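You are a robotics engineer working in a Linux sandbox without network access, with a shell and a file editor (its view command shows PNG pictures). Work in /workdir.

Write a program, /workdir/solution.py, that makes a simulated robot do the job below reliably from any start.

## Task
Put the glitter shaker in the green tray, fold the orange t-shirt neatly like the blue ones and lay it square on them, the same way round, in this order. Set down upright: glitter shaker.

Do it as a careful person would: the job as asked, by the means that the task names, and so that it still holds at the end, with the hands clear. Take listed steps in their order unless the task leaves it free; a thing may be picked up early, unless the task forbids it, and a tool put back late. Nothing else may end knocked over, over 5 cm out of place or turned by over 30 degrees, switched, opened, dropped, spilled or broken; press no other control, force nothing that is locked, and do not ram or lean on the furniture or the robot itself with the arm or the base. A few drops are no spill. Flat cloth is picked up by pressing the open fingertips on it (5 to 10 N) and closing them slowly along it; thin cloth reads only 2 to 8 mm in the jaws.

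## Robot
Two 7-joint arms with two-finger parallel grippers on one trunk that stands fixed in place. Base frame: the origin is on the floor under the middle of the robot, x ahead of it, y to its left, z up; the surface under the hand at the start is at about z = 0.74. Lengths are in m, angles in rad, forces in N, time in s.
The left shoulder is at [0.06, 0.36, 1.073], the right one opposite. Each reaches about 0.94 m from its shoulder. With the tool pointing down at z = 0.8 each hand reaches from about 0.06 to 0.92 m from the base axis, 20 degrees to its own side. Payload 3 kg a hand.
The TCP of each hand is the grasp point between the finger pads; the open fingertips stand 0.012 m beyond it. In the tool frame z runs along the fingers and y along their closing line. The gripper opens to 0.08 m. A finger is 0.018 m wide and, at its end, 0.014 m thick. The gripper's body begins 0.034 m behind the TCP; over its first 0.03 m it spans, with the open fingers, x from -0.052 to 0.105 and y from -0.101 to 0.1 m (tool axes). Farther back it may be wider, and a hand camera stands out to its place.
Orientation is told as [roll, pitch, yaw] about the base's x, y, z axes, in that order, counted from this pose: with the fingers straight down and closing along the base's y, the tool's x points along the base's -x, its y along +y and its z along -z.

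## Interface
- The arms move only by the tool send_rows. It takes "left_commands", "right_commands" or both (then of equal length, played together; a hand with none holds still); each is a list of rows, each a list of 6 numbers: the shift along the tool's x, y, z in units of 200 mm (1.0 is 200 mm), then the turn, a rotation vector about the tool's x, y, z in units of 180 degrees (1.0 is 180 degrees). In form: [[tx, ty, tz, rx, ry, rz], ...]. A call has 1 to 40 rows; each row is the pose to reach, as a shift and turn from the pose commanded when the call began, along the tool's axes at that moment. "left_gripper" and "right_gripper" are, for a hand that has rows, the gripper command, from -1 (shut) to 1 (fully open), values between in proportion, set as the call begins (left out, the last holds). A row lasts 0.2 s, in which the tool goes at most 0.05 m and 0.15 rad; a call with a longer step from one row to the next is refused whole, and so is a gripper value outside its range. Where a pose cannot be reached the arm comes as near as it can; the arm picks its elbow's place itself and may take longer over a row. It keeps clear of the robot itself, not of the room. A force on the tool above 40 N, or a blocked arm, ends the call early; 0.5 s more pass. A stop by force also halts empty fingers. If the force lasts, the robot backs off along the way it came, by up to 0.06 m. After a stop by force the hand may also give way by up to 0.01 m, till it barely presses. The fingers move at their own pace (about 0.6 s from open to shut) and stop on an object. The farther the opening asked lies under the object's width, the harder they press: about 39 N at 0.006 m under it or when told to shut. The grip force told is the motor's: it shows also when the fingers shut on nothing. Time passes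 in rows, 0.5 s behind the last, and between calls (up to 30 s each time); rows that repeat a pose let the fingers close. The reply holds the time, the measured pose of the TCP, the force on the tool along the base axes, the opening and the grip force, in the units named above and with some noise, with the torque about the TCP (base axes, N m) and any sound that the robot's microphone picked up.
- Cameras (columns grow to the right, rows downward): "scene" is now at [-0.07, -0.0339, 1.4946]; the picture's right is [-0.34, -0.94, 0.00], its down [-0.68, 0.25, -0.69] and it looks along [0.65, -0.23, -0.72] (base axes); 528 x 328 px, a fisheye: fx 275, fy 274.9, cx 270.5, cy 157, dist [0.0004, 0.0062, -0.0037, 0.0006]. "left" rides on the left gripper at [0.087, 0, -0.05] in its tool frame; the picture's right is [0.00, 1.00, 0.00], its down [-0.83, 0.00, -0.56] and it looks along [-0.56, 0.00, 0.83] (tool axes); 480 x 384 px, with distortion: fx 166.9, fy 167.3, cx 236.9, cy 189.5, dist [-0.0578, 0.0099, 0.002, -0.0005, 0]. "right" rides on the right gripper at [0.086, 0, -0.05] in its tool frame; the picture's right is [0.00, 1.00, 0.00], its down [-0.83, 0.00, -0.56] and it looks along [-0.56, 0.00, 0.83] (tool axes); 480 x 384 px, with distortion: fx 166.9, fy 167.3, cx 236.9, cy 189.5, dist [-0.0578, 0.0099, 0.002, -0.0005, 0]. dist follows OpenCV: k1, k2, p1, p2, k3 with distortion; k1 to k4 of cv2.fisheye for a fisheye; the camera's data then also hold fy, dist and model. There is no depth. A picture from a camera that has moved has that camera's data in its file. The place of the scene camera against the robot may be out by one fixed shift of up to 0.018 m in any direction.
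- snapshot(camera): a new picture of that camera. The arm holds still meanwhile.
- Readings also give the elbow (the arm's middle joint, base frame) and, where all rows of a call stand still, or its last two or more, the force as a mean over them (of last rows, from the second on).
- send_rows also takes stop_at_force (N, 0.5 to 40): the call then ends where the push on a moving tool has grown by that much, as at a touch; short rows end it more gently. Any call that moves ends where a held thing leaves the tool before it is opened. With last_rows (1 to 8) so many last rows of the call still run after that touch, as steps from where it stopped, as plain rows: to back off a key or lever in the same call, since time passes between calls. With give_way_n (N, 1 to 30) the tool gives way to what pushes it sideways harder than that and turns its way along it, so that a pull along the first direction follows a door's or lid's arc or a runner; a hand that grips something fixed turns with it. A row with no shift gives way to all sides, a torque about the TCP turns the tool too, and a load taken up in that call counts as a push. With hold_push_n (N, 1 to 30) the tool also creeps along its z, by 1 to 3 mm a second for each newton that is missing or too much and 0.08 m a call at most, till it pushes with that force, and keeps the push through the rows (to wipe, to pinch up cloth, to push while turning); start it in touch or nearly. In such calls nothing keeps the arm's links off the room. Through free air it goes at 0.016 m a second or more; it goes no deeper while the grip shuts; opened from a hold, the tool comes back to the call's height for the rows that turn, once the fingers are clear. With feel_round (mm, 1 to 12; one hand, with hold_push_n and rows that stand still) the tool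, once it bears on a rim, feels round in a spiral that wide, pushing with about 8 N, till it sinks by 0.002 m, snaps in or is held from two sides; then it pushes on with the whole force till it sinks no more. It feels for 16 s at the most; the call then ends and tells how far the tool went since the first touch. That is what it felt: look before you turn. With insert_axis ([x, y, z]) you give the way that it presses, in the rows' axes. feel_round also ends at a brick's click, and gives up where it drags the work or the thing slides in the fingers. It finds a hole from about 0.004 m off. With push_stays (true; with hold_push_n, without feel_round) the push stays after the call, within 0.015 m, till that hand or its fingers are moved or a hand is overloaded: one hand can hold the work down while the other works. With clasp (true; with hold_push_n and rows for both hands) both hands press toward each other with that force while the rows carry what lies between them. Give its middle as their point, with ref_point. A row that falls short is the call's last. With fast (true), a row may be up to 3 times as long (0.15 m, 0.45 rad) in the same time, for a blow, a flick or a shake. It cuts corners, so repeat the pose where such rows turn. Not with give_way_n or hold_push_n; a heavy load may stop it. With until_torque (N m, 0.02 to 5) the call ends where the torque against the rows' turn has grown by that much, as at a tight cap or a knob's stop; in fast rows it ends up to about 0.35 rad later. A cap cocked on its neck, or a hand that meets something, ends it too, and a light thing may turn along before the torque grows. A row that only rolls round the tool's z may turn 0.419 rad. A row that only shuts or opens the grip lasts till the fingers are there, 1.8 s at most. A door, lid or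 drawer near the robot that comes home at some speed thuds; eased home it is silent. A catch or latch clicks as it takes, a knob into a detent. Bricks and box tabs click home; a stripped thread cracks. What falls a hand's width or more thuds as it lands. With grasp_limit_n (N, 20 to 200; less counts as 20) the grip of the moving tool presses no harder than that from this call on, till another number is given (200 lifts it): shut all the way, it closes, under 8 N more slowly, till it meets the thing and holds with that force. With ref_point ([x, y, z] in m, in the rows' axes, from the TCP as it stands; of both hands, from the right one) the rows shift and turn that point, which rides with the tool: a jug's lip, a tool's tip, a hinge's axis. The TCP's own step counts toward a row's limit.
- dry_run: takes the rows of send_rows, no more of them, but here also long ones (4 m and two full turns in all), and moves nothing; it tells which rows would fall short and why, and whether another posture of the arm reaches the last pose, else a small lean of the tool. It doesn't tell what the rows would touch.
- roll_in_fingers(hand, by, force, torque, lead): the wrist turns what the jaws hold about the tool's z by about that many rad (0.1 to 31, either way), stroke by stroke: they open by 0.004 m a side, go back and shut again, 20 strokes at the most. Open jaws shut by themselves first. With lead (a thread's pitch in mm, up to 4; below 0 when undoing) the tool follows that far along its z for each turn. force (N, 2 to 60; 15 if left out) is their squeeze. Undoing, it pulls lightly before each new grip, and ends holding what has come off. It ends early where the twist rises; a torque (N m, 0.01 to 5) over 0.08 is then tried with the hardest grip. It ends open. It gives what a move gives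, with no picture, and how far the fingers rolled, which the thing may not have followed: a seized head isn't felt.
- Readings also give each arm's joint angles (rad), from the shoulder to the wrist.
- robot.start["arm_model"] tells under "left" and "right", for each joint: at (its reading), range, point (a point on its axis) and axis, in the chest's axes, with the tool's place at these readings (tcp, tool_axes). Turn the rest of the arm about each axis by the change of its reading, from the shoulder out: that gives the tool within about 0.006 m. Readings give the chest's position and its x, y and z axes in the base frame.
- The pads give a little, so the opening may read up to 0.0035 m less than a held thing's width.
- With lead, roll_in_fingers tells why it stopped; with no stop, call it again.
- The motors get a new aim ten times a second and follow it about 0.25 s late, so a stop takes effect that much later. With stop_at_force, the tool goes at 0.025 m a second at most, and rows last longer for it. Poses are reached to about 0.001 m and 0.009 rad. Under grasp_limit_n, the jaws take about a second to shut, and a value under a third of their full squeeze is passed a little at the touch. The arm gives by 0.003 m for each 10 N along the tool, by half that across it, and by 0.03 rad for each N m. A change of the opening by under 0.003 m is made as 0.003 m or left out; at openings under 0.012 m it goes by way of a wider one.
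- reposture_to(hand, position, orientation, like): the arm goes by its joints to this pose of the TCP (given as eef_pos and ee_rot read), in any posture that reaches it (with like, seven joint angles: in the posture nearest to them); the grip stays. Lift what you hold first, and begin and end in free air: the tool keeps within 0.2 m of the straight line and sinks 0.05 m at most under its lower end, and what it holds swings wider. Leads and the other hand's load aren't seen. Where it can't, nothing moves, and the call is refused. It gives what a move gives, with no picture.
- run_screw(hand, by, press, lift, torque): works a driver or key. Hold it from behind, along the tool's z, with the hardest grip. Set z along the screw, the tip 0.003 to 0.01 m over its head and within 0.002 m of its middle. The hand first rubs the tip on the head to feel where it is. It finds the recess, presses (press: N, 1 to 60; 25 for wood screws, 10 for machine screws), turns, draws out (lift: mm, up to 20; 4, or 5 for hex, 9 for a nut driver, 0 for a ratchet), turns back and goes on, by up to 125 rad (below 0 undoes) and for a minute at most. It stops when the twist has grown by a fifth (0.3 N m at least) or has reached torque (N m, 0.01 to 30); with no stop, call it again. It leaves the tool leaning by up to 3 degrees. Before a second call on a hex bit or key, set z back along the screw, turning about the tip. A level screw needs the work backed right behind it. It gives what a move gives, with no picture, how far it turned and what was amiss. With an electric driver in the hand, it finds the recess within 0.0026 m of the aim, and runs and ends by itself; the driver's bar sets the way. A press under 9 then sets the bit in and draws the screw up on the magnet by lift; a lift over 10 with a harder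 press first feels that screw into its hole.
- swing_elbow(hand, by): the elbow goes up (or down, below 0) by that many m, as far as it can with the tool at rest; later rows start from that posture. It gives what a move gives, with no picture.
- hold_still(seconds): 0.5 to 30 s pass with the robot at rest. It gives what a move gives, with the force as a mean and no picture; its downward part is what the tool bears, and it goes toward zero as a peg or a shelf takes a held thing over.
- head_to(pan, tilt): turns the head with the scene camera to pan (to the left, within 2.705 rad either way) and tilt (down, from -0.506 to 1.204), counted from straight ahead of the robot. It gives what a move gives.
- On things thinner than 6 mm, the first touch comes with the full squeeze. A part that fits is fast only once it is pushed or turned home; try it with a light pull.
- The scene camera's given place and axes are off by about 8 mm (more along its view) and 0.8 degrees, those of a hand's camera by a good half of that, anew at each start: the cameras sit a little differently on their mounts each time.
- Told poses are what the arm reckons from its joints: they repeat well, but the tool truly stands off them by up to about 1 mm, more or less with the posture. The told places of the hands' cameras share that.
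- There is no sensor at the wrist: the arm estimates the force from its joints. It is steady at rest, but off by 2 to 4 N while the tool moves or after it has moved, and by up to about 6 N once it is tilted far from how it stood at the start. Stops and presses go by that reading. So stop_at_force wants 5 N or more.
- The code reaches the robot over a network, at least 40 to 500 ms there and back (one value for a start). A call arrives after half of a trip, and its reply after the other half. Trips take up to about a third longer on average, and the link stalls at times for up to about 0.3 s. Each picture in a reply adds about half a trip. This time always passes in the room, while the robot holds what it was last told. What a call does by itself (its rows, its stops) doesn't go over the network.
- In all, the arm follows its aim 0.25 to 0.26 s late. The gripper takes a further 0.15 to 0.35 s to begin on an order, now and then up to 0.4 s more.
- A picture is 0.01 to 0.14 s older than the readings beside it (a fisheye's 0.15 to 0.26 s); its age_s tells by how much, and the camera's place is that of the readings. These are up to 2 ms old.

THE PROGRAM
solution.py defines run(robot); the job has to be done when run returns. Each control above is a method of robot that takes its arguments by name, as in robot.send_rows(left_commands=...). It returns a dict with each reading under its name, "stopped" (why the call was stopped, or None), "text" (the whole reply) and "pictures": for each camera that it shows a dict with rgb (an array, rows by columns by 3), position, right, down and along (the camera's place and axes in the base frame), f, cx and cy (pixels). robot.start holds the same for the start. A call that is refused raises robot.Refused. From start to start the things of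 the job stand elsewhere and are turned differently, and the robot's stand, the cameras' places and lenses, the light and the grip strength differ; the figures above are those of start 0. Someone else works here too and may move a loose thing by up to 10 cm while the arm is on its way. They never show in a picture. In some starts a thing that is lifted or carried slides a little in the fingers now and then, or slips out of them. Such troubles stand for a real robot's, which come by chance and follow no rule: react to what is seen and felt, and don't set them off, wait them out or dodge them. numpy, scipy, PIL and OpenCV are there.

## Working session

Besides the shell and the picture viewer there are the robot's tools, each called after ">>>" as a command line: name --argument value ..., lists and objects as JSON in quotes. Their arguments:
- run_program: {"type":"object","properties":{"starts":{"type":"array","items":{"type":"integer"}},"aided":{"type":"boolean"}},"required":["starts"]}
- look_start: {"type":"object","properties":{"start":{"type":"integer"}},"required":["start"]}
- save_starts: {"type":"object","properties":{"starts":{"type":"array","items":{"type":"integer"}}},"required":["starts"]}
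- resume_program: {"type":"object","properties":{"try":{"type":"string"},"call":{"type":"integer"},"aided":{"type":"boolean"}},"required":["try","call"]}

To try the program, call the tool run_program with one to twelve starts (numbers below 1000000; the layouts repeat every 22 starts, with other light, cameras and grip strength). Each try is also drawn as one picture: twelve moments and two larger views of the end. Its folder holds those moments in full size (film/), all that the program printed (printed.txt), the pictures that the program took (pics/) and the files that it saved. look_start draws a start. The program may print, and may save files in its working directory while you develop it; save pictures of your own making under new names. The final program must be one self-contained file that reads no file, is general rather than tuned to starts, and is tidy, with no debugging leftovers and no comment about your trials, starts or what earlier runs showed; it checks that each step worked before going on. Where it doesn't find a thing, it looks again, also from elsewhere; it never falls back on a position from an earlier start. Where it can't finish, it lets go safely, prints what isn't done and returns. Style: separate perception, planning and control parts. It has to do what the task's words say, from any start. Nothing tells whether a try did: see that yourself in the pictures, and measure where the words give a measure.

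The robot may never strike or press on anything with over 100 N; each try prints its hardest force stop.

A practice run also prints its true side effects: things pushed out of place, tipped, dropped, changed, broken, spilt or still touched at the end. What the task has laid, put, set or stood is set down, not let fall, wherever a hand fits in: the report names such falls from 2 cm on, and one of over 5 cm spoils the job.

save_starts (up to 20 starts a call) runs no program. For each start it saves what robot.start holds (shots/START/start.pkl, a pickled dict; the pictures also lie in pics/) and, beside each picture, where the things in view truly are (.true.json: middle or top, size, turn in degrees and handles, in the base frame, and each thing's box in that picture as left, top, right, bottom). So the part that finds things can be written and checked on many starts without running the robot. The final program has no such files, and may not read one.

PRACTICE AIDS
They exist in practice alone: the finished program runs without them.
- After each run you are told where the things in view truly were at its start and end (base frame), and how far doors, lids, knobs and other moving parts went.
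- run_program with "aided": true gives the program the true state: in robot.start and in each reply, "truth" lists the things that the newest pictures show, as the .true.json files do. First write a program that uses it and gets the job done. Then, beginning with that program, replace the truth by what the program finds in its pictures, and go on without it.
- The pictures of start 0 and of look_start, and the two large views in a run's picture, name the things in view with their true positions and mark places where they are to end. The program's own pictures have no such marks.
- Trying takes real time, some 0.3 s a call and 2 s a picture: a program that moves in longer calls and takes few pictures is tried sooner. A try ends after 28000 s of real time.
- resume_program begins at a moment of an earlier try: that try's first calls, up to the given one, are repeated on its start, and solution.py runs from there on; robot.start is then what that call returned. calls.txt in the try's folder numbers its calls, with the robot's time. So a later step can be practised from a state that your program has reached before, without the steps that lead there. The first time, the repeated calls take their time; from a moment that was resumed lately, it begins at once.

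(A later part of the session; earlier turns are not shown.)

>>> run_program --starts '[268,269,270,271,272,273,274,275,276,277,278,279]'

```text
start 268: the program ran to its end; ended at 273 s after 122 calls; force stops 0; side effects: none; picture: runs/107_start268/film.png
truly, at the start (base frame, m): glitter shaker middle [0.614, -0.151, 0.766], turned -164.0 degrees; green tray top [0.773, 0.347, 0.744], turned -77.0 degrees; orange t-shirt middle [0.79, 0.103, 0.75], its own corners (two of the hem, then the upper outer ends) [[0.739, 0.204, 0.767], [0.713, 0.166, 0.742], [0.813, 0.286, 0.758], [0.728, -0.162, 0.741]], the middle of its top edge [0.75, 0.027, 0.772], 42% lying open; small tray middle [0.773, 0.347, 0.752], turned -77.0 degrees
truly, at the end (base frame, m): glitter shaker middle [0.763, 0.343, 0.77], turned -165.0 degrees; green tray top [0.773, 0.347, 0.744], turned -77.0 degrees; orange t-shirt middle [0.766, -0.447, 0.795], its own corners (two of the hem, then the upper outer ends) [[0.829, -0.374, 0.788], [0.855, -0.453, 0.794], [0.842, -0.455, 0.795], [0.807, -0.404, 0.797]], the middle of its top edge [0.88, -0.389, 0.777], 29% lying open; folded blue t-shirt middle [0.768, -0.45, 0.771], turned -66.0 degrees; folded blue t-shirt middle [0.779, -0.45, 0.75], turned -68.0 degrees; small tray middle [0.773, 0.347, 0.752], turned -77.0 degrees
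The job is done.

start 269: the program ran to its end; ended at 305 s after 128 calls; force stops 0; side effects: none; picture: runs/107_start269/film.png
truly, at the start (base frame, m): glitter shaker middle [0.62, -0.21, 0.766], turned -159.0 degrees; green tray top [0.716, 0.352, 0.744], turned -115.0 degrees; orange t-shirt middle [0.713, 0.041, 0.75], its own corners (two of the hem, then the upper outer ends) [[0.647, 0.133, 0.767], [0.627, 0.091, 0.742], [0.706, 0.226, 0.758], [0.694, -0.231, 0.741]], the middle of its top edge [0.686, -0.04, 0.772], 42% lying open; small tray middle [0.716, 0.352, 0.752], turned -115.0 degrees; folded blue t-shirt middle [0.832, -0.44, 0.771], turned -86.0 degrees
truly, at the end (base frame, m): glitter shaker middle [0.714, 0.353, 0.77], turned -173.0 degrees; green tray top [0.716, 0.352, 0.744], turned -115.0 degrees; orange t-shirt middle [0.831, -0.429, 0.795], its own corners (two of the hem, then the upper outer ends) [[0.904, -0.379, 0.788], [0.911, -0.477, 0.786], [0.899, -0.408, 0.807], [0.875, -0.401, 0.796]], the middle of its top edge [0.95, -0.44, 0.772], 28% lying open; small tray middle [0.716, 0.352, 0.752], turned -115.0 degrees; folded blue t-shirt middle [0.823, -0.434, 0.771], turned -96.0 degrees; folded blue t-shirt middle [0.832, -0.445, 0.75], turned -98.0 degrees
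The job is done.

start 270: the program ran to its end; ended at 282 s after 127 calls; force stops 0; side effects: none; picture: runs/107_start270/film.png
truly, at the start (base frame, m): glitter shaker middle [0.662, -0.22, 0.766], turned 36.0 degrees; green tray top [0.736, 0.392, 0.744], turned -91.0 degrees; orange t-shirt middle [0.785, 0.103, 0.75], its own corners (two of the hem, then the upper outer ends) [[0.719, 0.195, 0.767], [0.7, 0.154, 0.742], [0.779, 0.288, 0.758], [0.765, -0.169, 0.741]], the middle of its top edge [0.758, 0.022, 0.772], 42% lying open; small tray middle [0.736, 0.392, 0.752], turned -91.0 degrees; folded blue t-shirt middle [0.722, -0.433, 0.771], turned -106.0 degrees
truly, at the end (base frame, m): glitter shaker middle [0.731, 0.396, 0.77], turned 36.0 degrees; green tray top [0.736, 0.392, 0.744], turned -91.0 degrees; orange t-shirt middle [0.713, -0.432, 0.795], its own corners (two of the hem, then the upper outer ends) [[0.8, -0.454, 0.787], [0.786, -0.518, 0.787], [0.77, -0.413, 0.811], [0.782, -0.4, 0.805]], the middle of its top edge [0.833, -0.451, 0.782], 28% lying open; folded blue t-shirt middle [0.717, -0.431, 0.771], turned -107.0 degrees; folded blue t-shirt middle [0.724, -0.441, 0.75], turned -109.0 degrees; small tray middle [0.736, 0.392, 0.752], turned -91.0 degrees
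The job is done.

start 271: the program ran to its end; ended at 339 s after 128 calls; force stops 0; side effects: none; picture: runs/107_start271/film.png
truly, at the start (base frame, m): glitter shaker middle [0.628, -0.2, 0.766], turned -127.0 degrees; green tray top [0.749, 0.37, 0.744], turned -69.0 degrees; orange t-shirt middle [0.815, 0.041, 0.75], its own corners (two of the hem, then the upper outer ends) [[0.745, 0.131, 0.767], [0.727, 0.089, 0.742], [0.802, 0.226, 0.758], [0.804, -0.231, 0.741]], the middle of its top edge [0.79, -0.041, 0.772], 42% lying open; small tray middle [0.749, 0.37, 0.752], turned -69.0 degrees; folded blue t-shirt middle [0.714, -0.446, 0.771], turned -91.0 degrees; folded blue t-shirt middle [0.724, -0.455, 0.75], turned -94.0 degrees
truly, at the end (base frame, m): glitter shaker middle [0.744, 0.37, 0.77], turned -126.0 degrees; green tray top [0.749, 0.37, 0.744], turned -69.0 degrees; orange t-shirt middle [0.71, -0.444, 0.795], its own corners (two of the hem, then the upper outer ends) [[0.8, -0.41, 0.794], [0.8, -0.487, 0.79], [0.784, -0.431, 0.807], [0.761, -0.395, 0.81]], the middle of its top edge [0.828, -0.448, 0.779], 28% lying open; folded blue t-shirt middle [0.708, -0.445, 0.771], turned -95.0 degrees; folded blue t-shirt middle [0.717, -0.454, 0.75], turned -97.0 degrees; small tray middle [0.749, 0.37, 0.752], turned -69.0 degrees
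The job is done.

start 272: the program ran to its end; ended at 303 s after 128 calls; force stops 0; side effects: none; picture: runs/107_start272/film.png
truly, at the start (base frame, m): glitter shaker middle [0.596, -0.227, 0.766], turned -88.0 degrees; green tray top [0.737, 0.363, 0.744], turned -104.0 degrees; orange t-shirt middle [0.788, 0.057, 0.75], its own corners (two of the hem, then the upper outer ends) [[0.714, 0.143, 0.767], [0.698, 0.1, 0.742], [0.766, 0.24, 0.758], [0.79, -0.216, 0.741]], the middle of its top edge [0.767, -0.026, 0.772], 42% lying open; small tray middle [0.737, 0.363, 0.752], turned -104.0 degrees; folded blue t-shirt middle [0.677, -0.481, 0.771], turned -78.0 degrees; folded blue t-shirt middle [0.691, -0.48, 0.75], turned -81.0 degrees
truly, at the end (base frame, m): glitter shaker middle [0.739, 0.367, 0.77], turned -69.0 degrees; green tray top [0.737, 0.363, 0.744], turned -104.0 degrees; orange t-shirt middle [0.673, -0.478, 0.794], its own corners (two of the hem, then the upper outer ends) [[0.75, -0.44, 0.789], [0.763, -0.516, 0.79], [0.739, -0.491, 0.794], [0.715, -0.448, 0.803]], the middle of its top edge [0.801, -0.464, 0.772], 29% lying open; folded blue t-shirt middle [0.675, -0.478, 0.771], turned -84.0 degrees; folded blue t-shirt middle [0.688, -0.479, 0.75], turned -86.0 degrees; small tray middle [0.737, 0.363, 0.752], turned -104.0 degrees
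The job is done.

start 273: the program ran to its end; ended at 324 s after 130 calls; force stops 0; side effects: none; picture: runs/107_start273/film.png
truly, at the start (base frame, m): glitter shaker middle [0.795, -0.336, 0.766], turned 140.0 degrees; green tray top [0.691, 0.269, 0.744], turned -60.0 degrees; orange t-shirt middle [0.772, -0.007, 0.75], its own corners (two of the hem, then the upper outer ends) [[0.705, 0.084, 0.767], [0.686, 0.043, 0.742], [0.764, 0.178, 0.758], [0.754, -0.279, 0.741]], the middle of its top edge [0.745, -0.088, 0.772], 42% lying open; small tray middle [0.691, 0.269, 0.752], turned -60.0 degrees; folded blue t-shirt middle [0.768, -0.55, 0.771], turned -63.0 degrees
truly, at the end (base frame, m): glitter shaker middle [0.688, 0.274, 0.77], turned 96.0 degrees; green tray top [0.692, 0.269, 0.744], turned -60.0 degrees; orange t-shirt middle [0.768, -0.551, 0.796], its own corners (two of the hem, then the upper outer ends) [[0.834, -0.496, 0.793], [0.843, -0.545, 0.786], [0.806, -0.54, 0.786], [0.797, -0.504, 0.794]], the middle of its top edge [0.886, -0.507, 0.786], 28% lying open; folded blue t-shirt middle [0.765, -0.548, 0.771], turned -71.0 degrees; small tray middle [0.692, 0.269, 0.752], turned -60.0 degrees; folded blue t-shirt middle [0.778, -0.546, 0.75], turned -72.0 degrees
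The job is done.

start 274: the program ran to its end; ended at 276 s after 127 calls; force stops 0; side effects: none; picture: runs/107_start274/film.png
truly, at the start (base frame, m): glitter shaker middle [0.734, -0.351, 0.766], turned 2.0 degrees; green tray top [0.616, 0.283, 0.744], turned -90.0 degrees; orange t-shirt middle [0.725, -0.001, 0.75], its own corners (two of the hem, then the upper outer ends) [[0.665, 0.096, 0.767], [0.643, 0.056, 0.742], [0.732, 0.184, 0.758], [0.685, -0.27, 0.741]], the middle of its top edge [0.691, -0.08, 0.772], 42% lying open; small tray middle [0.616, 0.283, 0.752], turned -90.0 degrees; folded blue t-shirt middle [0.804, -0.514, 0.771], turned -88.0 degrees; folded blue t-shirt middle [0.813, -0.52, 0.75], turned -90.0 degrees
truly, at the end (base frame, m): glitter shaker middle [0.613, 0.285, 0.77], turned 15.0 degrees; green tray top [0.616, 0.283, 0.744], turned -90.0 degrees; orange t-shirt middle [0.794, -0.507, 0.795], its own corners (two of the hem, then the upper outer ends) [[0.887, -0.487, 0.79], [0.87, -0.534, 0.803], [0.845, -0.512, 0.789], [0.864, -0.48, 0.802]], the middle of its top edge [0.913, -0.518, 0.781], 28% lying open; small tray middle [0.616, 0.283, 0.752], turned -90.0 degrees; folded blue t-shirt middle [0.794, -0.507, 0.771], turned -95.0 degrees; folded blue t-shirt middle [0.804, -0.517, 0.75], turned -97.0 degrees
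The job is done.

start 275: the program ran to its end; ended at 270 s after 127 calls; force stops 0; side effects: none; picture: runs/107_start275/film.png
truly, at the start (base frame, m): glitter shaker middle [0.636, -0.3, 0.766], turned 109.0 degrees; green tray top [0.789, 0.354, 0.744], turned -108.0 degrees; orange t-shirt middle [0.71, 0.067, 0.75], its own corners (two of the hem, then the upper outer ends) [[0.64, 0.157, 0.767], [0.622, 0.115, 0.742], [0.697, 0.252, 0.758], [0.699, -0.205, 0.741]], the middle of its top edge [0.685, -0.015, 0.772], 42% lying open; small tray middle [0.789, 0.354, 0.752], turned -108.0 degrees; folded blue t-shirt middle [0.676, -0.474, 0.771], turned -82.0 degrees
truly, at the end (base frame, m): glitter shaker middle [0.782, 0.353, 0.77], turned 108.0 degrees; green tray top [0.789, 0.354, 0.744], turned -108.0 degrees; orange t-shirt middle [0.67, -0.469, 0.797], its own corners (two of the hem, then the upper outer ends) [[0.756, -0.427, 0.787], [0.752, -0.505, 0.79], [0.731, -0.464, 0.805], [0.732, -0.406, 0.799]], the middle of its top edge [0.79, -0.47, 0.781], 28% lying open; folded blue t-shirt middle [0.672, -0.472, 0.771], turned -87.0 degrees; folded blue t-shirt middle [0.684, -0.475, 0.75], turned -89.0 degrees; small tray middle [0.789, 0.354, 0.752], turned -108.0 degrees
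The job is done.

start 276: the program ran to its end; ended at 284 s after 126 calls; force stops 0; side effects: none; picture: runs/107_start276/film.png
truly, at the start (base frame, m): glitter shaker middle [0.647, -0.236, 0.766], turned -32.0 degrees; green tray top [0.719, 0.327, 0.744], turned -82.0 degrees; orange t-shirt middle [0.766, 0.045, 0.75], its own corners (two of the hem, then the upper outer ends) [[0.702, 0.139, 0.767], [0.681, 0.098, 0.742], [0.765, 0.229, 0.758], [0.737, -0.226, 0.741]], the middle of its top edge [0.736, -0.036, 0.772], 42% lying open; small tray middle [0.719, 0.327, 0.752], turned -82.0 degrees; folded blue t-shirt middle [0.769, -0.462, 0.771], turned -97.0 degrees; folded blue t-shirt middle [0.778, -0.477, 0.75], turned -99.0 degrees
truly, at the end (base frame, m): glitter shaker middle [0.713, 0.324, 0.77], turned -34.0 degrees; green tray top [0.719, 0.327, 0.744], turned -82.0 degrees; orange t-shirt middle [0.756, -0.46, 0.796], its own corners (two of the hem, then the upper outer ends) [[0.857, -0.432, 0.789], [0.823, -0.55, 0.79], [0.81, -0.49, 0.799], [0.811, -0.448, 0.795]], the middle of its top edge [0.878, -0.483, 0.782], 29% lying open; folded blue t-shirt middle [0.76, -0.46, 0.771], turned -102.0 degrees; folded blue t-shirt middle [0.768, -0.472, 0.75], turned -104.0 degrees; small tray middle [0.719, 0.327, 0.752], turned -82.0 degrees
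The job is done.

start 277: the program ran to its end; ended at 311 s after 128 calls; force stops 0; side effects: none; picture: runs/107_start277/film.png
truly, at the start (base frame, m): glitter shaker middle [0.63, -0.32, 0.766], turned 38.0 degrees; green tray top [0.758, 0.342, 0.744], turned -78.0 degrees; orange t-shirt middle [0.726, 0.051, 0.75], its own corners (two of the hem, then the upper outer ends) [[0.66, 0.143, 0.767], [0.64, 0.102, 0.742], [0.72, 0.236, 0.758], [0.704, -0.221, 0.741]], the middle of its top edge [0.698, -0.03, 0.772], 42% lying open; folded blue t-shirt middle [0.748, -0.5, 0.771], turned -102.0 degrees; small tray middle [0.758, 0.342, 0.752], turned -78.0 degrees; folded blue t-shirt middle [0.756, -0.514, 0.75], turned -105.0 degrees
truly, at the end (base frame, m): glitter shaker middle [0.751, 0.342, 0.77], turned 37.0 degrees; green tray top [0.758, 0.342, 0.744], turned -78.0 degrees; orange t-shirt middle [0.735, -0.492, 0.795], its own corners (two of the hem, then the upper outer ends) [[0.83, -0.505, 0.791], [0.8, -0.565, 0.787], [0.798, -0.506, 0.801], [0.808, -0.46, 0.798]], the middle of its top edge [0.856, -0.521, 0.779], 29% lying open; folded blue t-shirt middle [0.739, -0.495, 0.771], turned -104.0 degrees; folded blue t-shirt middle [0.747, -0.506, 0.75], turned -107.0 degrees; small tray middle [0.758, 0.342, 0.752], turned -78.0 degrees
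The job is done.

start 278: the program ran to its end; ended at 309 s after 127 calls; force stops 0; side effects: none; picture: runs/107_start278/film.png
truly, at the start (base frame, m): glitter shaker middle [0.788, -0.342, 0.766], turned 146.0 degrees; green tray top [0.68, 0.333, 0.744], turned -52.0 degrees; orange t-shirt middle [0.808, 0.06, 0.75], its own corners (two of the hem, then the upper outer ends) [[0.74, 0.151, 0.767], [0.721, 0.109, 0.742], [0.797, 0.245, 0.758], [0.795, -0.212, 0.741]], the middle of its top edge [0.783, -0.021, 0.772], 42% lying open; small tray middle [0.68, 0.333, 0.752], turned -52.0 degrees; folded blue t-shirt middle [0.78, -0.501, 0.771], turned -89.0 degrees; folded blue t-shirt middle [0.79, -0.509, 0.75], turned -92.0 degrees
truly, at the end (base frame, m): glitter shaker middle [0.678, 0.334, 0.77], turned 88.0 degrees; green tray top [0.68, 0.333, 0.744], turned -52.0 degrees; orange t-shirt middle [0.764, -0.494, 0.795], its own corners (two of the hem, then the upper outer ends) [[0.863, -0.457, 0.789], [0.851, -0.571, 0.789], [0.815, -0.504, 0.786], [0.811, -0.487, 0.787]], the middle of its top edge [0.883, -0.502, 0.782], 29% lying open; folded blue t-shirt middle [0.766, -0.497, 0.771], turned -94.0 degrees; small tray middle [0.68, 0.333, 0.752], turned -52.0 degrees; folded blue t-shirt middle [0.776, -0.506, 0.75], turned -96.0 degrees
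The job is done.

start 279: the program ran to its end; ended at 300 s after 130 calls; force stops 0; side effects: none; picture: runs/107_start279/film.png
truly, at the start (base frame, m): glitter shaker middle [0.67, -0.227, 0.766], turned 88.0 degrees; green tray top [0.793, 0.328, 0.744], turned -62.0 degrees; orange t-shirt middle [0.76, 0.047, 0.75], its own corners (two of the hem, then the upper outer ends) [[0.701, 0.144, 0.767], [0.678, 0.104, 0.742], [0.768, 0.232, 0.758], [0.719, -0.222, 0.741]], the middle of its top edge [0.726, -0.032, 0.772], 42% lying open; small tray middle [0.793, 0.328, 0.752], turned -62.0 degrees; folded blue t-shirt middle [0.751, -0.492, 0.771], turned -71.0 degrees; folded blue t-shirt middle [0.764, -0.49, 0.75], turned -73.0 degrees
truly, at the end (base frame, m): glitter shaker middle [0.791, 0.327, 0.77], turned 60.0 degrees; green tray top [0.793, 0.328, 0.744], turned -62.0 degrees; orange t-shirt middle [0.743, -0.493, 0.797], its own corners (two of the hem, then the upper outer ends) [[0.825, -0.475, 0.791], [0.833, -0.51, 0.788], [0.815, -0.493, 0.801], [0.793, -0.464, 0.807]], the middle of its top edge [0.863, -0.468, 0.793], 27% lying open; folded blue t-shirt middle [0.746, -0.491, 0.771], turned -76.0 degrees; folded blue t-shirt middle [0.759, -0.487, 0.75], turned -79.0 degrees; small tray middle [0.793, 0.328, 0.752], turned -62.0 degrees
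The job is done.
```

```bash
cd /workdir; python3 dev/stick.py 107; python3 dev/judge.py 107 268:0.768:-0.45:-66 269:0.823:-0.434:-96 270:0.717:-0.431:-107 271:0.708:-0.445:-95 272:0.675:-0.478:-84 273:0.765:-0.548:-71 274:0.794:-0.507:-95 275:0.672:-0.472:-87 276:0.76:-0.46:-102 277:0.739:-0.495:-104 278:0.766:-0.497:-94 279:0.746:-0.491:-76
```

```text
107_268   long 250 wide 199 (max 211)  stick L  7 R  4 
107_269   long 240 wide 206 (max 214)  stick L  2 R  6 
107_270   long 251 wide 203 (max 217)  stick L 11 R  2 
107_271   long 244 wide 203 (max 221)  stick L  9 R  9 
107_272   long 247 wide 200 (max 210)  stick L  7 R  3 
107_273   long 248 wide 203 (max 208)  stick L  3 R  2 
107_274   long 245 wide 201 (max 223)  stick L  7 R 14 
107_275   long 245 wide 201 (max 209)  stick L  1 R  7 
107_276   long 245 wide 209 (max 218)  stick L  5 R  5 
107_277   long 246 wide 203 (max 215)  stick L  5 R  6 
107_278   long 246 wide 213 (max 223)  stick L  5 R  5 
107_279   long 242 wide 193 (max 202)  stick L  4 R  5 
mean [202.9 214.2 245.7   5.5   5.8]
268 u -125..126=251 v -101..109=210 | fold -93..98=192 mid -100..103=204 collar -101..109=210
269 u -114..129=244 v -106..105=212 | fold -104..101=205 mid -104..102=207 collar -105..105=211
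270 u -123..129=252 v -112..104=217 | fold -106..90=197 mid -112..95=207 collar -110..104=214
271 u -120..122=242 v -118..103=222 | fold -97..97=195 mid -109..99=208 collar -118..103=222
272 u -121..126=248 v -103..106=209 | fold -92..100=192 mid -101..102=203 collar -103..105=209
273 u -118..128=247 v -110..97=208 | fold -103..94=197 mid -110..95=205 collar -109..97=207
274 u -123..123=247 v -120..103=223 | fold -92..97=190 mid -106..101=207 collar -120..103=223
275 u -122..120=243 v -105..103=208 | fold -102..98=200 mid -101..100=202 collar -104..103=207
276 u -122..124=246 v -114..107=221 | fold -101..107=208 mid -112..102=214 collar -114..102=216
277 u -129..118=247 v -115..99=215 | fold -98..99=197 mid -109..98=208 collar -115..99=215
278 u -120..125=245 v -111..111=223 | fold -100..102=202 mid -108..108=216 collar -111..111=222
279 u -128..117=245 v -106..96=202 | fold -91..94=185 mid -102..95=198 collar -106..94=200
```

View /workdir/tmp/b.png

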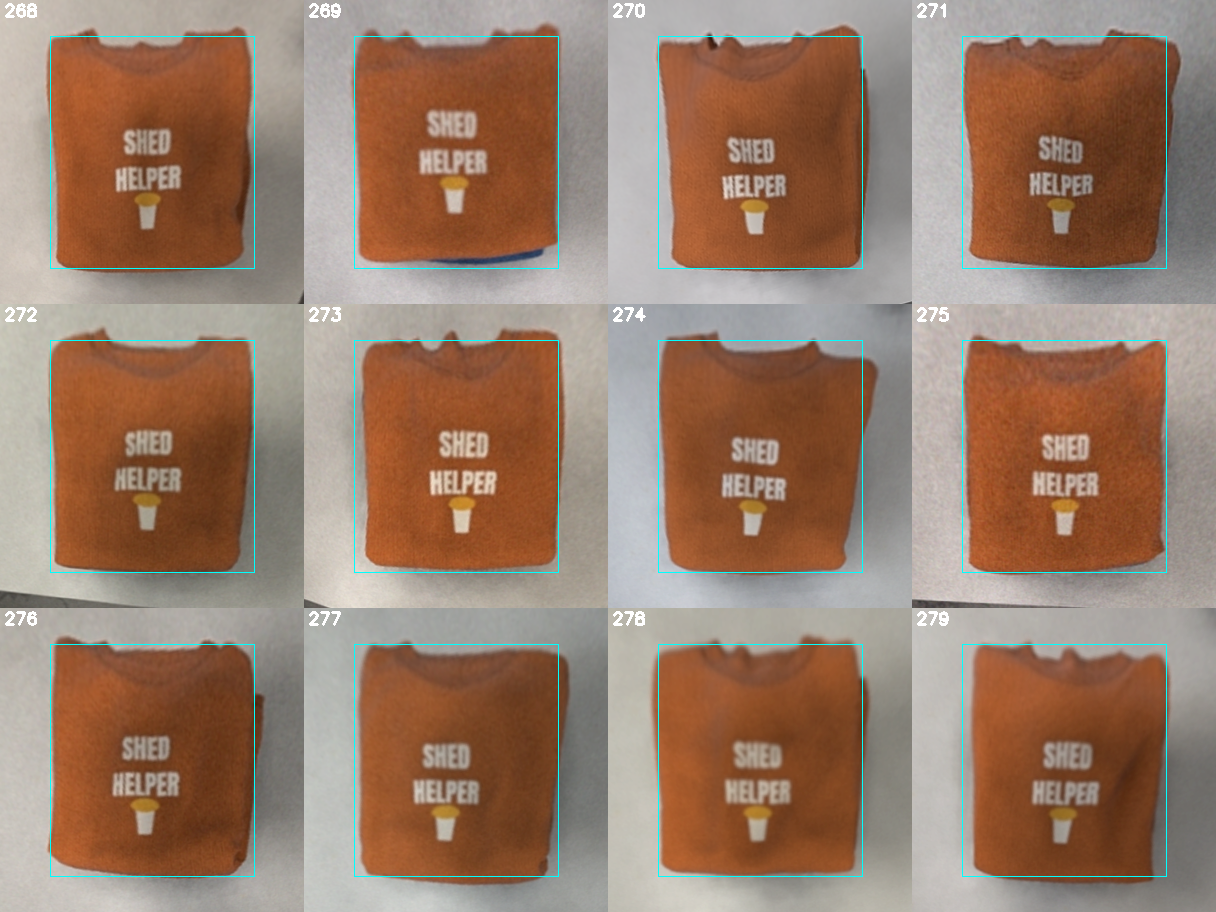

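>>> run_program --starts '[70002,131071,204813,288888,345679,424243,500011,618034,707107,777781,866026,999983]'

```text
start 70002: the program ran to its end; ended at 296 s after 127 calls; force stops 0; side effects: none; picture: runs/108_start70002/film.png
truly, at the start (base frame, m): glitter shaker middle [0.631, -0.247, 0.766], turned 143.0 degrees; green tray top [0.761, 0.285, 0.744], turned -55.0 degrees; orange t-shirt middle [0.688, 0.012, 0.75], its own corners (two of the hem, then the upper outer ends) [[0.617, 0.1, 0.767], [0.599, 0.058, 0.742], [0.672, 0.195, 0.758], [0.682, -0.261, 0.741]], the middle of its top edge [0.665, -0.071, 0.772], 42% lying open; folded blue t-shirt middle [0.706, -0.526, 0.771], turned -111.0 degrees; folded blue t-shirt middle [0.712, -0.535, 0.75], turned -113.0 degrees; small tray middle [0.761, 0.285, 0.752], turned -55.0 degrees
truly, at the end (base frame, m): glitter shaker middle [0.758, 0.287, 0.77], turned 129.0 degrees; green tray top [0.761, 0.285, 0.744], turned -55.0 degrees; orange t-shirt middle [0.701, -0.53, 0.797], its own corners (two of the hem, then the upper outer ends) [[0.796, -0.563, 0.788], [0.74, -0.612, 0.788], [0.709, -0.601, 0.804], [0.776, -0.54, 0.793]], the middle of its top edge [0.816, -0.57, 0.78], 27% lying open; folded blue t-shirt middle [0.706, -0.524, 0.771], turned -113.0 degrees; folded blue t-shirt middle [0.712, -0.529, 0.75], turned -115.0 degrees; small tray middle [0.761, 0.285, 0.752], turned -55.0 degrees
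The job is done.

start 131071: the program ran to its end; ended at 287 s after 127 calls; force stops 0; side effects: none; picture: runs/108_start131071/film.png
truly, at the start (base frame, m): glitter shaker middle [0.695, -0.235, 0.766], turned 15.0 degrees; green tray top [0.652, 0.351, 0.744], turned -92.0 degrees; orange t-shirt middle [0.754, 0.089, 0.75], its own corners (two of the hem, then the upper outer ends) [[0.694, 0.186, 0.767], [0.672, 0.146, 0.742], [0.761, 0.274, 0.758], [0.714, -0.18, 0.741]], the middle of its top edge [0.72, 0.01, 0.772], 42% lying open; small tray middle [0.652, 0.351, 0.752], turned -92.0 degrees; folded blue t-shirt middle [0.757, -0.425, 0.771], turned -104.0 degrees; folded blue t-shirt middle [0.764, -0.438, 0.75], turned -106.0 degrees
truly, at the end (base frame, m): glitter shaker middle [0.65, 0.35, 0.77], turned -29.0 degrees; green tray top [0.652, 0.351, 0.744], turned -92.0 degrees; orange t-shirt middle [0.746, -0.423, 0.794], its own corners (two of the hem, then the upper outer ends) [[0.829, -0.4, 0.789], [0.824, -0.496, 0.787], [0.82, -0.402, 0.804], [0.799, -0.425, 0.795]], the middle of its top edge [0.867, -0.453, 0.775], 29% lying open; folded blue t-shirt middle [0.744, -0.426, 0.771], turned -104.0 degrees; small tray middle [0.652, 0.351, 0.752], turned -92.0 degrees; folded blue t-shirt middle [0.752, -0.436, 0.75], turned -106.0 degrees
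The job is done.

start 204813: the program ran to its end; ended at 278 s after 128 calls; force stops 0; side effects: none; picture: runs/108_start204813/film.png
truly, at the start (base frame, m): glitter shaker middle [0.67, -0.227, 0.766], turned 88.0 degrees; green tray top [0.793, 0.328, 0.744], turned -62.0 degrees; orange t-shirt middle [0.76, 0.047, 0.75], its own corners (two of the hem, then the upper outer ends) [[0.701, 0.144, 0.767], [0.678, 0.104, 0.742], [0.768, 0.232, 0.758], [0.719, -0.222, 0.741]], the middle of its top edge [0.726, -0.032, 0.772], 42% lying open; small tray middle [0.793, 0.328, 0.752], turned -62.0 degrees
truly, at the end (base frame, m): glitter shaker middle [0.785, 0.325, 0.77], turned 60.0 degrees; green tray top [0.793, 0.328, 0.744], turned -62.0 degrees; orange t-shirt middle [0.739, -0.496, 0.796], its own corners (two of the hem, then the upper outer ends) [[0.833, -0.442, 0.789], [0.847, -0.525, 0.792], [0.8, -0.537, 0.79], [0.796, -0.48, 0.787]], the middle of its top edge [0.848, -0.468, 0.783], 26% lying open; folded blue t-shirt middle [0.747, -0.488, 0.771], turned -77.0 degrees; folded blue t-shirt middle [0.76, -0.485, 0.75], turned -79.0 degrees; small tray middle [0.793, 0.328, 0.752], turned -62.0 degrees
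The job is done.

start 288888: the program ran to its end; ended at 284 s after 129 calls; force stops 0; side effects: none; picture: runs/108_start288888/film.png
truly, at the start (base frame, m): glitter shaker middle [0.662, -0.22, 0.766], turned 36.0 degrees; green tray top [0.736, 0.392, 0.744], turned -91.0 degrees; orange t-shirt middle [0.785, 0.103, 0.75], its own corners (two of the hem, then the upper outer ends) [[0.719, 0.195, 0.767], [0.7, 0.154, 0.742], [0.779, 0.288, 0.758], [0.765, -0.169, 0.741]], the middle of its top edge [0.758, 0.022, 0.772], 42% lying open; small tray middle [0.736, 0.392, 0.752], turned -91.0 degrees; folded blue t-shirt middle [0.722, -0.433, 0.771], turned -106.0 degrees; folded blue t-shirt middle [0.729, -0.445, 0.75], turned -108.0 degrees
truly, at the end (base frame, m): glitter shaker middle [0.732, 0.391, 0.77], turned 36.0 degrees; green tray top [0.736, 0.392, 0.744], turned -91.0 degrees; orange t-shirt middle [0.717, -0.421, 0.796], its own corners (two of the hem, then the upper outer ends) [[0.806, -0.41, 0.797], [0.784, -0.487, 0.788], [0.767, -0.477, 0.795], [0.779, -0.421, 0.792]], the middle of its top edge [0.834, -0.446, 0.779], 28% lying open; folded blue t-shirt middle [0.715, -0.425, 0.771], turned -108.0 degrees; folded blue t-shirt middle [0.722, -0.433, 0.75], turned -111.0 degrees; small tray middle [0.736, 0.392, 0.752], turned -91.0 degrees
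The job is done.

start 345679: the program ran to its end; ended at 280 s after 130 calls; force stops 0; side effects: none; picture: runs/108_start345679/film.png
truly, at the start (base frame, m): glitter shaker middle [0.67, -0.227, 0.766], turned 88.0 degrees; green tray top [0.793, 0.328, 0.744], turned -62.0 degrees; orange t-shirt middle [0.76, 0.047, 0.75], its own corners (two of the hem, then the upper outer ends) [[0.701, 0.144, 0.767], [0.678, 0.104, 0.742], [0.768, 0.232, 0.758], [0.719, -0.222, 0.741]], the middle of its top edge [0.726, -0.032, 0.772], 42% lying open; small tray middle [0.793, 0.328, 0.752], turned -62.0 degrees; folded blue t-shirt middle [0.751, -0.492, 0.771], turned -71.0 degrees
truly, at the end (base frame, m): glitter shaker middle [0.79, 0.328, 0.77], turned 59.0 degrees; green tray top [0.793, 0.328, 0.744], turned -62.0 degrees; orange t-shirt middle [0.75, -0.487, 0.796], its own corners (two of the hem, then the upper outer ends) [[0.832, -0.436, 0.787], [0.834, -0.48, 0.789], [0.823, -0.492, 0.795], [0.806, -0.457, 0.79]], the middle of its top edge [0.864, -0.452, 0.782], 27% lying open; folded blue t-shirt middle [0.752, -0.488, 0.771], turned -75.0 degrees; folded blue t-shirt middle [0.765, -0.485, 0.75], turned -77.0 degrees; small tray middle [0.793, 0.328, 0.752], turned -62.0 degrees
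The job is done.

start 424243: the program ran to its end; ended at 272 s after 129 calls; force stops 0; side effects: none; picture: runs/108_start424243/film.png
truly, at the start (base frame, m): glitter shaker middle [0.695, -0.235, 0.766], turned 15.0 degrees; green tray top [0.652, 0.351, 0.744], turned -92.0 degrees; orange t-shirt middle [0.754, 0.089, 0.75], its own corners (two of the hem, then the upper outer ends) [[0.694, 0.186, 0.767], [0.672, 0.146, 0.742], [0.761, 0.274, 0.758], [0.714, -0.18, 0.741]], the middle of its top edge [0.72, 0.01, 0.772], 42% lying open; small tray middle [0.652, 0.351, 0.752], turned -92.0 degrees; folded blue t-shirt middle [0.757, -0.425, 0.771], turned -104.0 degrees; folded blue t-shirt middle [0.764, -0.438, 0.75], turned -106.0 degrees
truly, at the end (base frame, m): glitter shaker middle [0.65, 0.351, 0.77], turned -14.0 degrees; green tray top [0.652, 0.351, 0.744], turned -92.0 degrees; orange t-shirt middle [0.747, -0.425, 0.795], its own corners (two of the hem, then the upper outer ends) [[0.846, -0.371, 0.798], [0.823, -0.495, 0.794], [0.803, -0.441, 0.786], [0.81, -0.39, 0.79]], the middle of its top edge [0.86, -0.465, 0.78], 30% lying open; folded blue t-shirt middle [0.743, -0.421, 0.771], turned -107.0 degrees; small tray middle [0.652, 0.351, 0.752], turned -92.0 degrees; folded blue t-shirt middle [0.751, -0.43, 0.75], turned -109.0 degrees
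The job is done.

start 500011: the program ran to its end; ended at 291 s after 128 calls; force stops 0; side effects: none; picture: runs/108_start500011/film.png
truly, at the start (base frame, m): glitter shaker middle [0.695, -0.235, 0.766], turned 15.0 degrees; green tray top [0.652, 0.351, 0.744], turned -92.0 degrees; orange t-shirt middle [0.754, 0.089, 0.75], its own corners (two of the hem, then the upper outer ends) [[0.694, 0.186, 0.767], [0.672, 0.146, 0.742], [0.761, 0.274, 0.758], [0.714, -0.18, 0.741]], the middle of its top edge [0.72, 0.01, 0.772], 42% lying open; small tray middle [0.652, 0.351, 0.752], turned -92.0 degrees; folded blue t-shirt middle [0.757, -0.425, 0.771], turned -104.0 degrees
truly, at the end (base frame, m): glitter shaker middle [0.65, 0.348, 0.77], turned -29.0 degrees; green tray top [0.652, 0.351, 0.744], turned -92.0 degrees; orange t-shirt middle [0.755, -0.421, 0.794], its own corners (two of the hem, then the upper outer ends) [[0.862, -0.364, 0.783], [0.827, -0.493, 0.787], [0.792, -0.429, 0.786], [0.801, -0.404, 0.785]], the middle of its top edge [0.879, -0.465, 0.772], 30% lying open; folded blue t-shirt middle [0.754, -0.425, 0.771], turned -106.0 degrees; small tray middle [0.652, 0.351, 0.752], turned -92.0 degrees; folded blue t-shirt middle [0.762, -0.435, 0.75], turned -108.0 degrees
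The job is done.

start 618034: the program ran to its end; ended at 294 s after 128 calls; force stops 0; side effects: none; picture: runs/108_start618034/film.png
truly, at the start (base frame, m): glitter shaker middle [0.734, -0.351, 0.766], turned 2.0 degrees; green tray top [0.616, 0.283, 0.744], turned -90.0 degrees; orange t-shirt middle [0.725, -0.001, 0.75], its own corners (two of the hem, then the upper outer ends) [[0.665, 0.096, 0.767], [0.643, 0.056, 0.742], [0.732, 0.184, 0.758], [0.685, -0.27, 0.741]], the middle of its top edge [0.691, -0.08, 0.772], 42% lying open; small tray middle [0.616, 0.283, 0.752], turned -90.0 degrees
truly, at the end (base frame, m): glitter shaker middle [0.611, 0.284, 0.77], turned 15.0 degrees; green tray top [0.616, 0.283, 0.744], turned -90.0 degrees; orange t-shirt middle [0.788, -0.511, 0.795], its own corners (two of the hem, then the upper outer ends) [[0.869, -0.497, 0.792], [0.857, -0.589, 0.788], [0.833, -0.543, 0.786], [0.84, -0.492, 0.795]], the middle of its top edge [0.912, -0.527, 0.783], 29% lying open; small tray middle [0.616, 0.283, 0.752], turned -90.0 degrees; folded blue t-shirt middle [0.796, -0.511, 0.771], turned -95.0 degrees; folded blue t-shirt middle [0.806, -0.52, 0.75], turned -97.0 degrees
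The job is done.

start 707107: the program ran to its end; ended at 283 s after 127 calls; force stops 0; side effects: none; picture: runs/108_start707107/film.png
truly, at the start (base frame, m): glitter shaker middle [0.62, -0.21, 0.766], turned -159.0 degrees; green tray top [0.716, 0.352, 0.744], turned -115.0 degrees; orange t-shirt middle [0.713, 0.041, 0.75], its own corners (two of the hem, then the upper outer ends) [[0.647, 0.133, 0.767], [0.627, 0.091, 0.742], [0.706, 0.226, 0.758], [0.694, -0.231, 0.741]], the middle of its top edge [0.686, -0.04, 0.772], 42% lying open; small tray middle [0.716, 0.352, 0.752], turned -115.0 degrees; folded blue t-shirt middle [0.832, -0.44, 0.771], turned -86.0 degrees; folded blue t-shirt middle [0.844, -0.445, 0.75], turned -89.0 degrees
truly, at the end (base frame, m): glitter shaker middle [0.714, 0.354, 0.77], turned -173.0 degrees; green tray top [0.716, 0.352, 0.744], turned -115.0 degrees; orange t-shirt middle [0.833, -0.444, 0.794], its own corners (two of the hem, then the upper outer ends) [[0.921, -0.417, 0.788], [0.923, -0.519, 0.785], [0.916, -0.431, 0.796], [0.898, -0.416, 0.798]], the middle of its top edge [0.957, -0.455, 0.773], 29% lying open; small tray middle [0.716, 0.352, 0.752], turned -115.0 degrees; folded blue t-shirt middle [0.831, -0.439, 0.771], turned -98.0 degrees; folded blue t-shirt middle [0.84, -0.45, 0.75], turned -99.0 degrees
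The job is done.

start 777781: the program ran to its end; ended at 329 s after 127 calls; force stops 0; side effects: none; picture: runs/108_start777781/film.png
truly, at the start (base frame, m): glitter shaker middle [0.67, -0.227, 0.766], turned 88.0 degrees; green tray top [0.793, 0.328, 0.744], turned -62.0 degrees; orange t-shirt middle [0.76, 0.047, 0.75], its own corners (two of the hem, then the upper outer ends) [[0.701, 0.144, 0.767], [0.678, 0.104, 0.742], [0.768, 0.232, 0.758], [0.719, -0.222, 0.741]], the middle of its top edge [0.726, -0.032, 0.772], 42% lying open; small tray middle [0.793, 0.328, 0.752], turned -62.0 degrees; folded blue t-shirt middle [0.751, -0.492, 0.771], turned -71.0 degrees; folded blue t-shirt middle [0.764, -0.49, 0.75], turned -73.0 degrees
truly, at the end (base frame, m): glitter shaker middle [0.785, 0.33, 0.77], turned 60.0 degrees; green tray top [0.793, 0.328, 0.744], turned -62.0 degrees; orange t-shirt middle [0.743, -0.488, 0.795], its own corners (two of the hem, then the upper outer ends) [[0.824, -0.441, 0.786], [0.844, -0.519, 0.789], [0.811, -0.51, 0.793], [0.787, -0.465, 0.796]], the middle of its top edge [0.861, -0.446, 0.782], 28% lying open; folded blue t-shirt middle [0.749, -0.487, 0.771], turned -76.0 degrees; folded blue t-shirt middle [0.762, -0.484, 0.75], turned -78.0 degrees; small tray middle [0.793, 0.328, 0.752], turned -62.0 degrees
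The job is done.

start 866026: the program ran to its end; ended at 302 s after 130 calls; force stops 0; side effects: none; picture: runs/108_start866026/film.png
truly, at the start (base frame, m): glitter shaker middle [0.729, -0.305, 0.766], turned -120.0 degrees; green tray top [0.743, 0.315, 0.744], turned -118.0 degrees; orange t-shirt middle [0.704, 0.048, 0.75], its own corners (two of the hem, then the upper outer ends) [[0.648, 0.146, 0.767], [0.624, 0.108, 0.742], [0.718, 0.232, 0.758], [0.653, -0.22, 0.741]], the middle of its top edge [0.667, -0.03, 0.772], 42% lying open; small tray middle [0.743, 0.315, 0.752], turned -118.0 degrees; folded blue t-shirt middle [0.684, -0.468, 0.771], turned -96.0 degrees; folded blue t-shirt middle [0.693, -0.482, 0.75], turned -99.0 degrees
truly, at the end (base frame, m): glitter shaker middle [0.737, 0.316, 0.77], turned -146.0 degrees; green tray top [0.743, 0.315, 0.744], turned -118.0 degrees; orange t-shirt middle [0.679, -0.461, 0.794], its own corners (two of the hem, then the upper outer ends) [[0.774, -0.441, 0.785], [0.764, -0.515, 0.786], [0.745, -0.451, 0.8], [0.744, -0.423, 0.796]], the middle of its top edge [0.806, -0.476, 0.777], 28% lying open; folded blue t-shirt middle [0.681, -0.463, 0.771], turned -99.0 degrees; folded blue t-shirt middle [0.69, -0.476, 0.75], turned -101.0 degrees; small tray middle [0.743, 0.315, 0.752], turned -118.0 degrees
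The job is done.

start 999983: the program ran to its end; ended at 332 s after 129 calls; force stops 0; side effects: none; picture: runs/108_start999983/film.png
truly, at the start (base frame, m): glitter shaker middle [0.695, -0.235, 0.766], turned 15.0 degrees; green tray top [0.652, 0.351, 0.744], turned -92.0 degrees; orange t-shirt middle [0.754, 0.089, 0.75], its own corners (two of the hem, then the upper outer ends) [[0.694, 0.186, 0.767], [0.672, 0.146, 0.742], [0.761, 0.274, 0.758], [0.714, -0.18, 0.741]], the middle of its top edge [0.72, 0.01, 0.772], 42% lying open; small tray middle [0.652, 0.351, 0.752], turned -92.0 degrees; folded blue t-shirt middle [0.757, -0.425, 0.771], turned -104.0 degrees; folded blue t-shirt middle [0.764, -0.438, 0.75], turned -106.0 degrees
truly, at the end (base frame, m): glitter shaker middle [0.649, 0.353, 0.77], turned -28.0 degrees; green tray top [0.652, 0.351, 0.744], turned -92.0 degrees; orange t-shirt middle [0.745, -0.423, 0.794], its own corners (two of the hem, then the upper outer ends) [[0.838, -0.413, 0.788], [0.816, -0.514, 0.786], [0.79, -0.425, 0.796], [0.823, -0.408, 0.796]], the middle of its top edge [0.866, -0.451, 0.779], 29% lying open; folded blue t-shirt middle [0.747, -0.422, 0.771], turned -105.0 degrees; small tray middle [0.652, 0.351, 0.752], turned -92.0 degrees; folded blue t-shirt middle [0.755, -0.432, 0.75], turned -107.0 degrees
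The job is done.
```

```bash
cd /workdir; python3 dev/stick.py 108; python3 dev/judge.py 108 70002:0.706:-0.524:-113 131071:0.744:-0.426:-104 204813:0.747:-0.488:-77 288888:0.715:-0.425:-108 345679:0.752:-0.488:-75 424243:0.743:-0.421:-107 500011:0.754:-0.425:-106 618034:0.796:-0.511:-95 707107:0.831:-0.439:-98 777781:0.749:-0.487:-76 866026:0.681:-0.463:-99 999983:0.747:-0.422:-105
```

```text
108_131071 long 246 wide 206 (max 223)  stick L  9 R  8 
108_204813 long 251 wide 197 (max 214)  stick L 11 R  5 
108_288888 long 240 wide 208 (max 218)  stick L  5 R  4 
108_345679 long 245 wide 198 (max 218)  stick L 10 R 10 
108_424243 long 240 wide 214 (max 235)  stick L 12 R  8 
108_500011 long 243 wide 215 (max 221)  stick L  4 R  2 
108_618034 long 257 wide 198 (max 206)  stick L  3 R  5 
108_70002 long 248 wide 192 (max 212)  stick L 10 R 10 
108_707107 long 242 wide 203 (max 224)  stick L  8 R 13 
108_777781 long 249 wide 205 (max 215)  stick L  7 R  3 
108_866026 long 247 wide 201 (max 213)  stick L  3 R  9 
108_999983 long 255 wide 209 (max 221)  stick L  6 R  5 
mean [203.9 218.2 246.8   7.5   6.8]
70002 u -123..127=251 v -106..99=205 | fold -85..95=180 mid -106..97=203 collar -100..98=199
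131071 u -122..123=246 v -109..113=222 | fold -98..103=202 mid -102..107=210 collar -109..112=222
204813 u -131..116=248 v -116..96=212 | fold -97..96=193 mid -108..93=201 collar -116..95=211
288888 u -120..121=241 v -99..118=217 | fold -94..106=200 mid -97..116=213 collar -99..117=216
345679 u -124..121=246 v -109..107=217 | fold -92..89=182 mid -103..100=203 collar -109..107=217
424243 u -114..125=239 v -118..115=234 | fold -106..102=208 mid -111..107=218 collar -118..115=234
500011 u -121..124=246 v -106..115=222 | fold -103..103=206 mid -106..112=219 collar -104..115=219
618034 u -130..127=257 v -110..95=205 | fold -99..95=194 mid -110..94=204 collar -105..94=200
707107 u -118..123=242 v -120..103=223 | fold -101..89=191 mid -109..99=208 collar -120..103=223
777781 u -129..119=248 v -104..111=215 | fold -94..95=189 mid -104..106=211 collar -100..111=211
866026 u -123..123=246 v -110..103=213 | fold -93..95=189 mid -102..102=204 collar -110..103=213
999983 u -124..129=253 v -116..103=220 | fold -103..100=204 mid -113..100=213 collar -115..103=219
```

View /workdir/tmp/b.png

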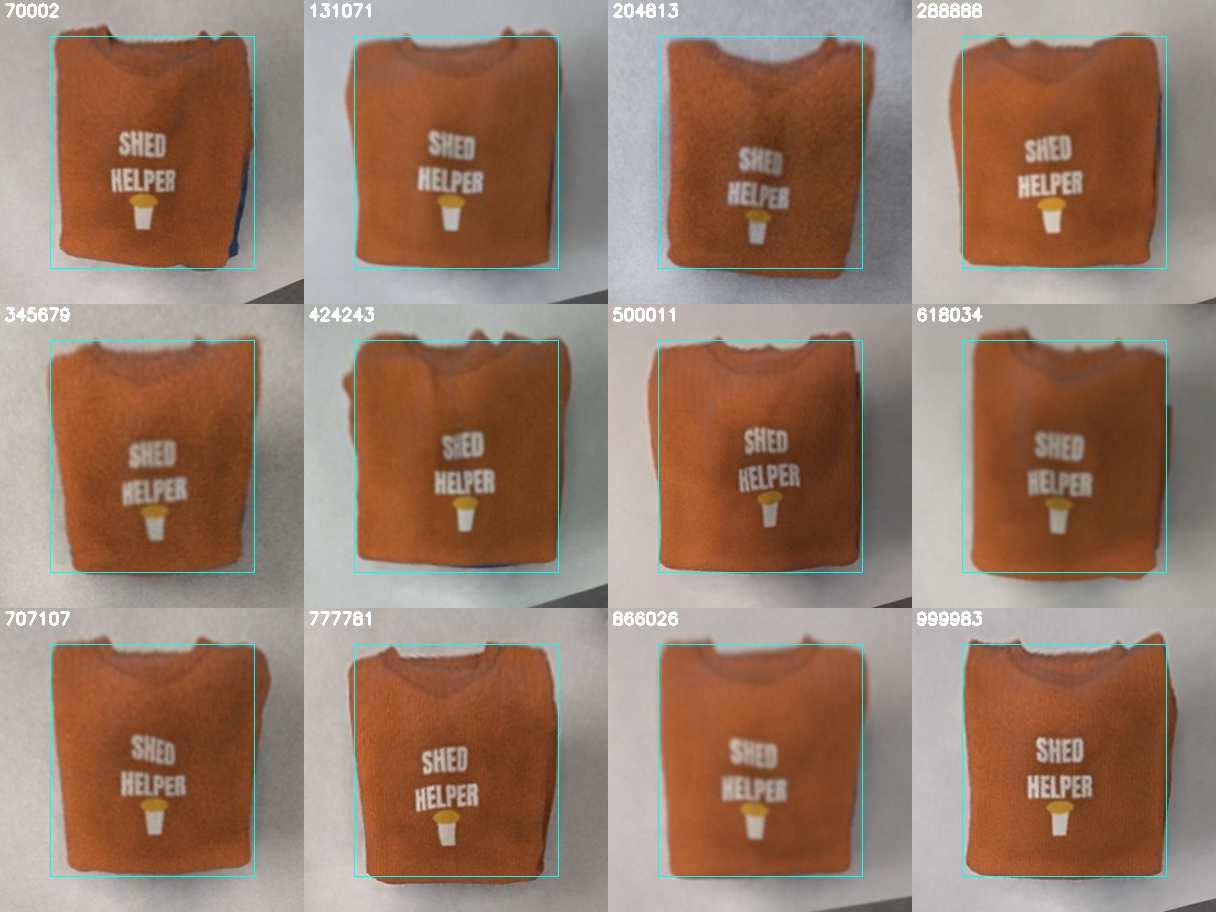

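```bash
cd /workdir; cmp solution.py runs/108_start999983/solution.py && cmp solution.py runs/107_start268/solution.py && echo same; grep -n -i -E "truth|open\(|pickle|debug|trial|start [0-9]|run [0-9]|print\(" solution.py; awk 'length>120' solution.py | wc -l; python3 - <<'EOF'
import glob
for d in sorted(glob.glob('/workdir/runs/10[78]_*')):
    k=[l.split()[3] for l in open(d+'/calls.txt') if len(l.split())>3 and l.split()[0].isdigit()]
    out=[];n=0
    for x in k:
        if x=='snapshot': out.append(n); n=0
        else: n+=1
    print('%-12s'%d[14:].replace('start',''),' '.join('%2d'%x for x in out))
EOF
```

```text
same
1379:            print(f"Not done: {task} ({trouble}).")
1392:            print(f"Not done: {task}.")
1396:        print("The job is done.")
0
107_268       1  0  0  2  8  0  1  2  5  2  1 10 13  9  6 11  2  5  6  0  6  6  1  0
107_269       1  0  0  2  9  8  0  1  2  5 10 13 10  6 11  2  5  6  0  6  6  1  0
107_270       1  0  0  2  9  8  0  1  2  5  9 13  9  7 11  2  5  6  0  6  6  1  0
107_271       1  0  0  2  9  8  0  1  2  5  9 14  9  7 11  2  5  6  0  6  6  1  0
107_272       1  0  0  2  9  8  0  1  2  5  9 13  9  7 12  2  5  6  0  6  6  1  0
107_273       1  0  0  2  2  9  8  0  1  2  5  9 13  9  7 11  2  5  6  0  6  6  1  0
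107_274       1  0  0  2  9  8  0  1  2  5  9 13  9  7 11  2  5  6  0  6  6  1  0
107_275       1  0  0  2  9  8  0  1  2  5  9 13  9  7 11  2  5  6  0  6  6  1  0
107_276       1  0  0  2  9  8  0  1  2  5  9 13  9  6 11  2  5  6  0  6  6  1  0
107_277       1  0  0  2  9  8  0  1  2  5  9 13 10  7 11  2  5  6  0  6  6  1  0
107_278       1  0  0  2  9  8  0  1  2  5  9 13  9  7 11  2  5  6  0  6  6  1  0
107_279       1  0  0  1  0  2  9  8  0  1  2  5  9 13  9  7 11  2  5  6  0  6  6  1  0
108_131071    1  0  0  2  9  8  0  1  2  5  9 13  9  7 11  2  5  6  0  6  6  1  0
108_204813    1  0  0  2  9  8  0  1  2  5  9 14  9  7 11  2  5  6  0  6  6  1  0
108_288888    1  0  0  2  9  8  0  1  2  6  9 13 10  7 11  2  5  6  0  6  6  1  0
108_345679    1  0  0  1  0  2  9  8  0  1  2  5  9 13  9  7 11  2  5  6  0  6  6  1  0
108_424243    1  0  0  2  9  8  0  1  2  6  9 13 10  7 11  2  5  6  0  6  6  1  0
108_500011    1  0  0  2  9  8  0  1  2  5 10 13 10  6 11  2  5  6  0  6  6  1  0
108_618034    1  0  0  2  9  8  0  1  2  5 10 13 10  6 11  2  5  6  0  6  6  1  0
108_70002     1  0  0  2  9  8  0  1  2  5  9 13  9  7 11  2  5  6  0  6  6  1  0
108_707107    1  0  0  2  9  8  0  1  2  5  9 13 10  6 11  2  5  6  0  6  6  1  0
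108_777781    1  0  0  2  9  8  0  1  2  5  9 13  9  7 11  2  5  6  0  6  6  1  0
108_866026    1  0  0  2  9  8  0  1  2  5  2  9 13  9  7 11  2  5  6  0  6  6  1  0
108_999983    1  0  0  2 11  8  0  1  2  5  9 13  9  7 11  2  5  6  0  6  6  1  0
```

```bash
cd /workdir; paste <(sed -n 7,21p runs/108_start999983/calls.txt) <(sed -n 7,21p runs/108_start131071/calls.txt)
```

```text
7 9.8 s snapshot	7 5.8 s snapshot
8 11.4 s send_rows	8 7.0 s send_rows
9 14.4 s send_rows	9 9.6 s send_rows
10 17.0 s send_rows	10 12.6 s send_rows
11 19.7 s send_rows	11 15.1 s send_rows
12 21.8 s send_rows	12 17.9 s send_rows
13 23.1 s send_rows	13 19.2 s send_rows
14 24.4 s send_rows	14 20.8 s send_rows
15 26.0 s send_rows	15 22.9 s send_rows
16 27.9 s send_rows	16 26.5 s send_rows
17 31.0 s send_rows	17 26.7 s snapshot
18 34.9 s send_rows	18 28.0 s send_rows
19 35.4 s snapshot	19 30.6 s send_rows
20 37.2 s send_rows	20 33.6 s send_rows
21 40.1 s send_rows	21 37.2 s send_rows
```

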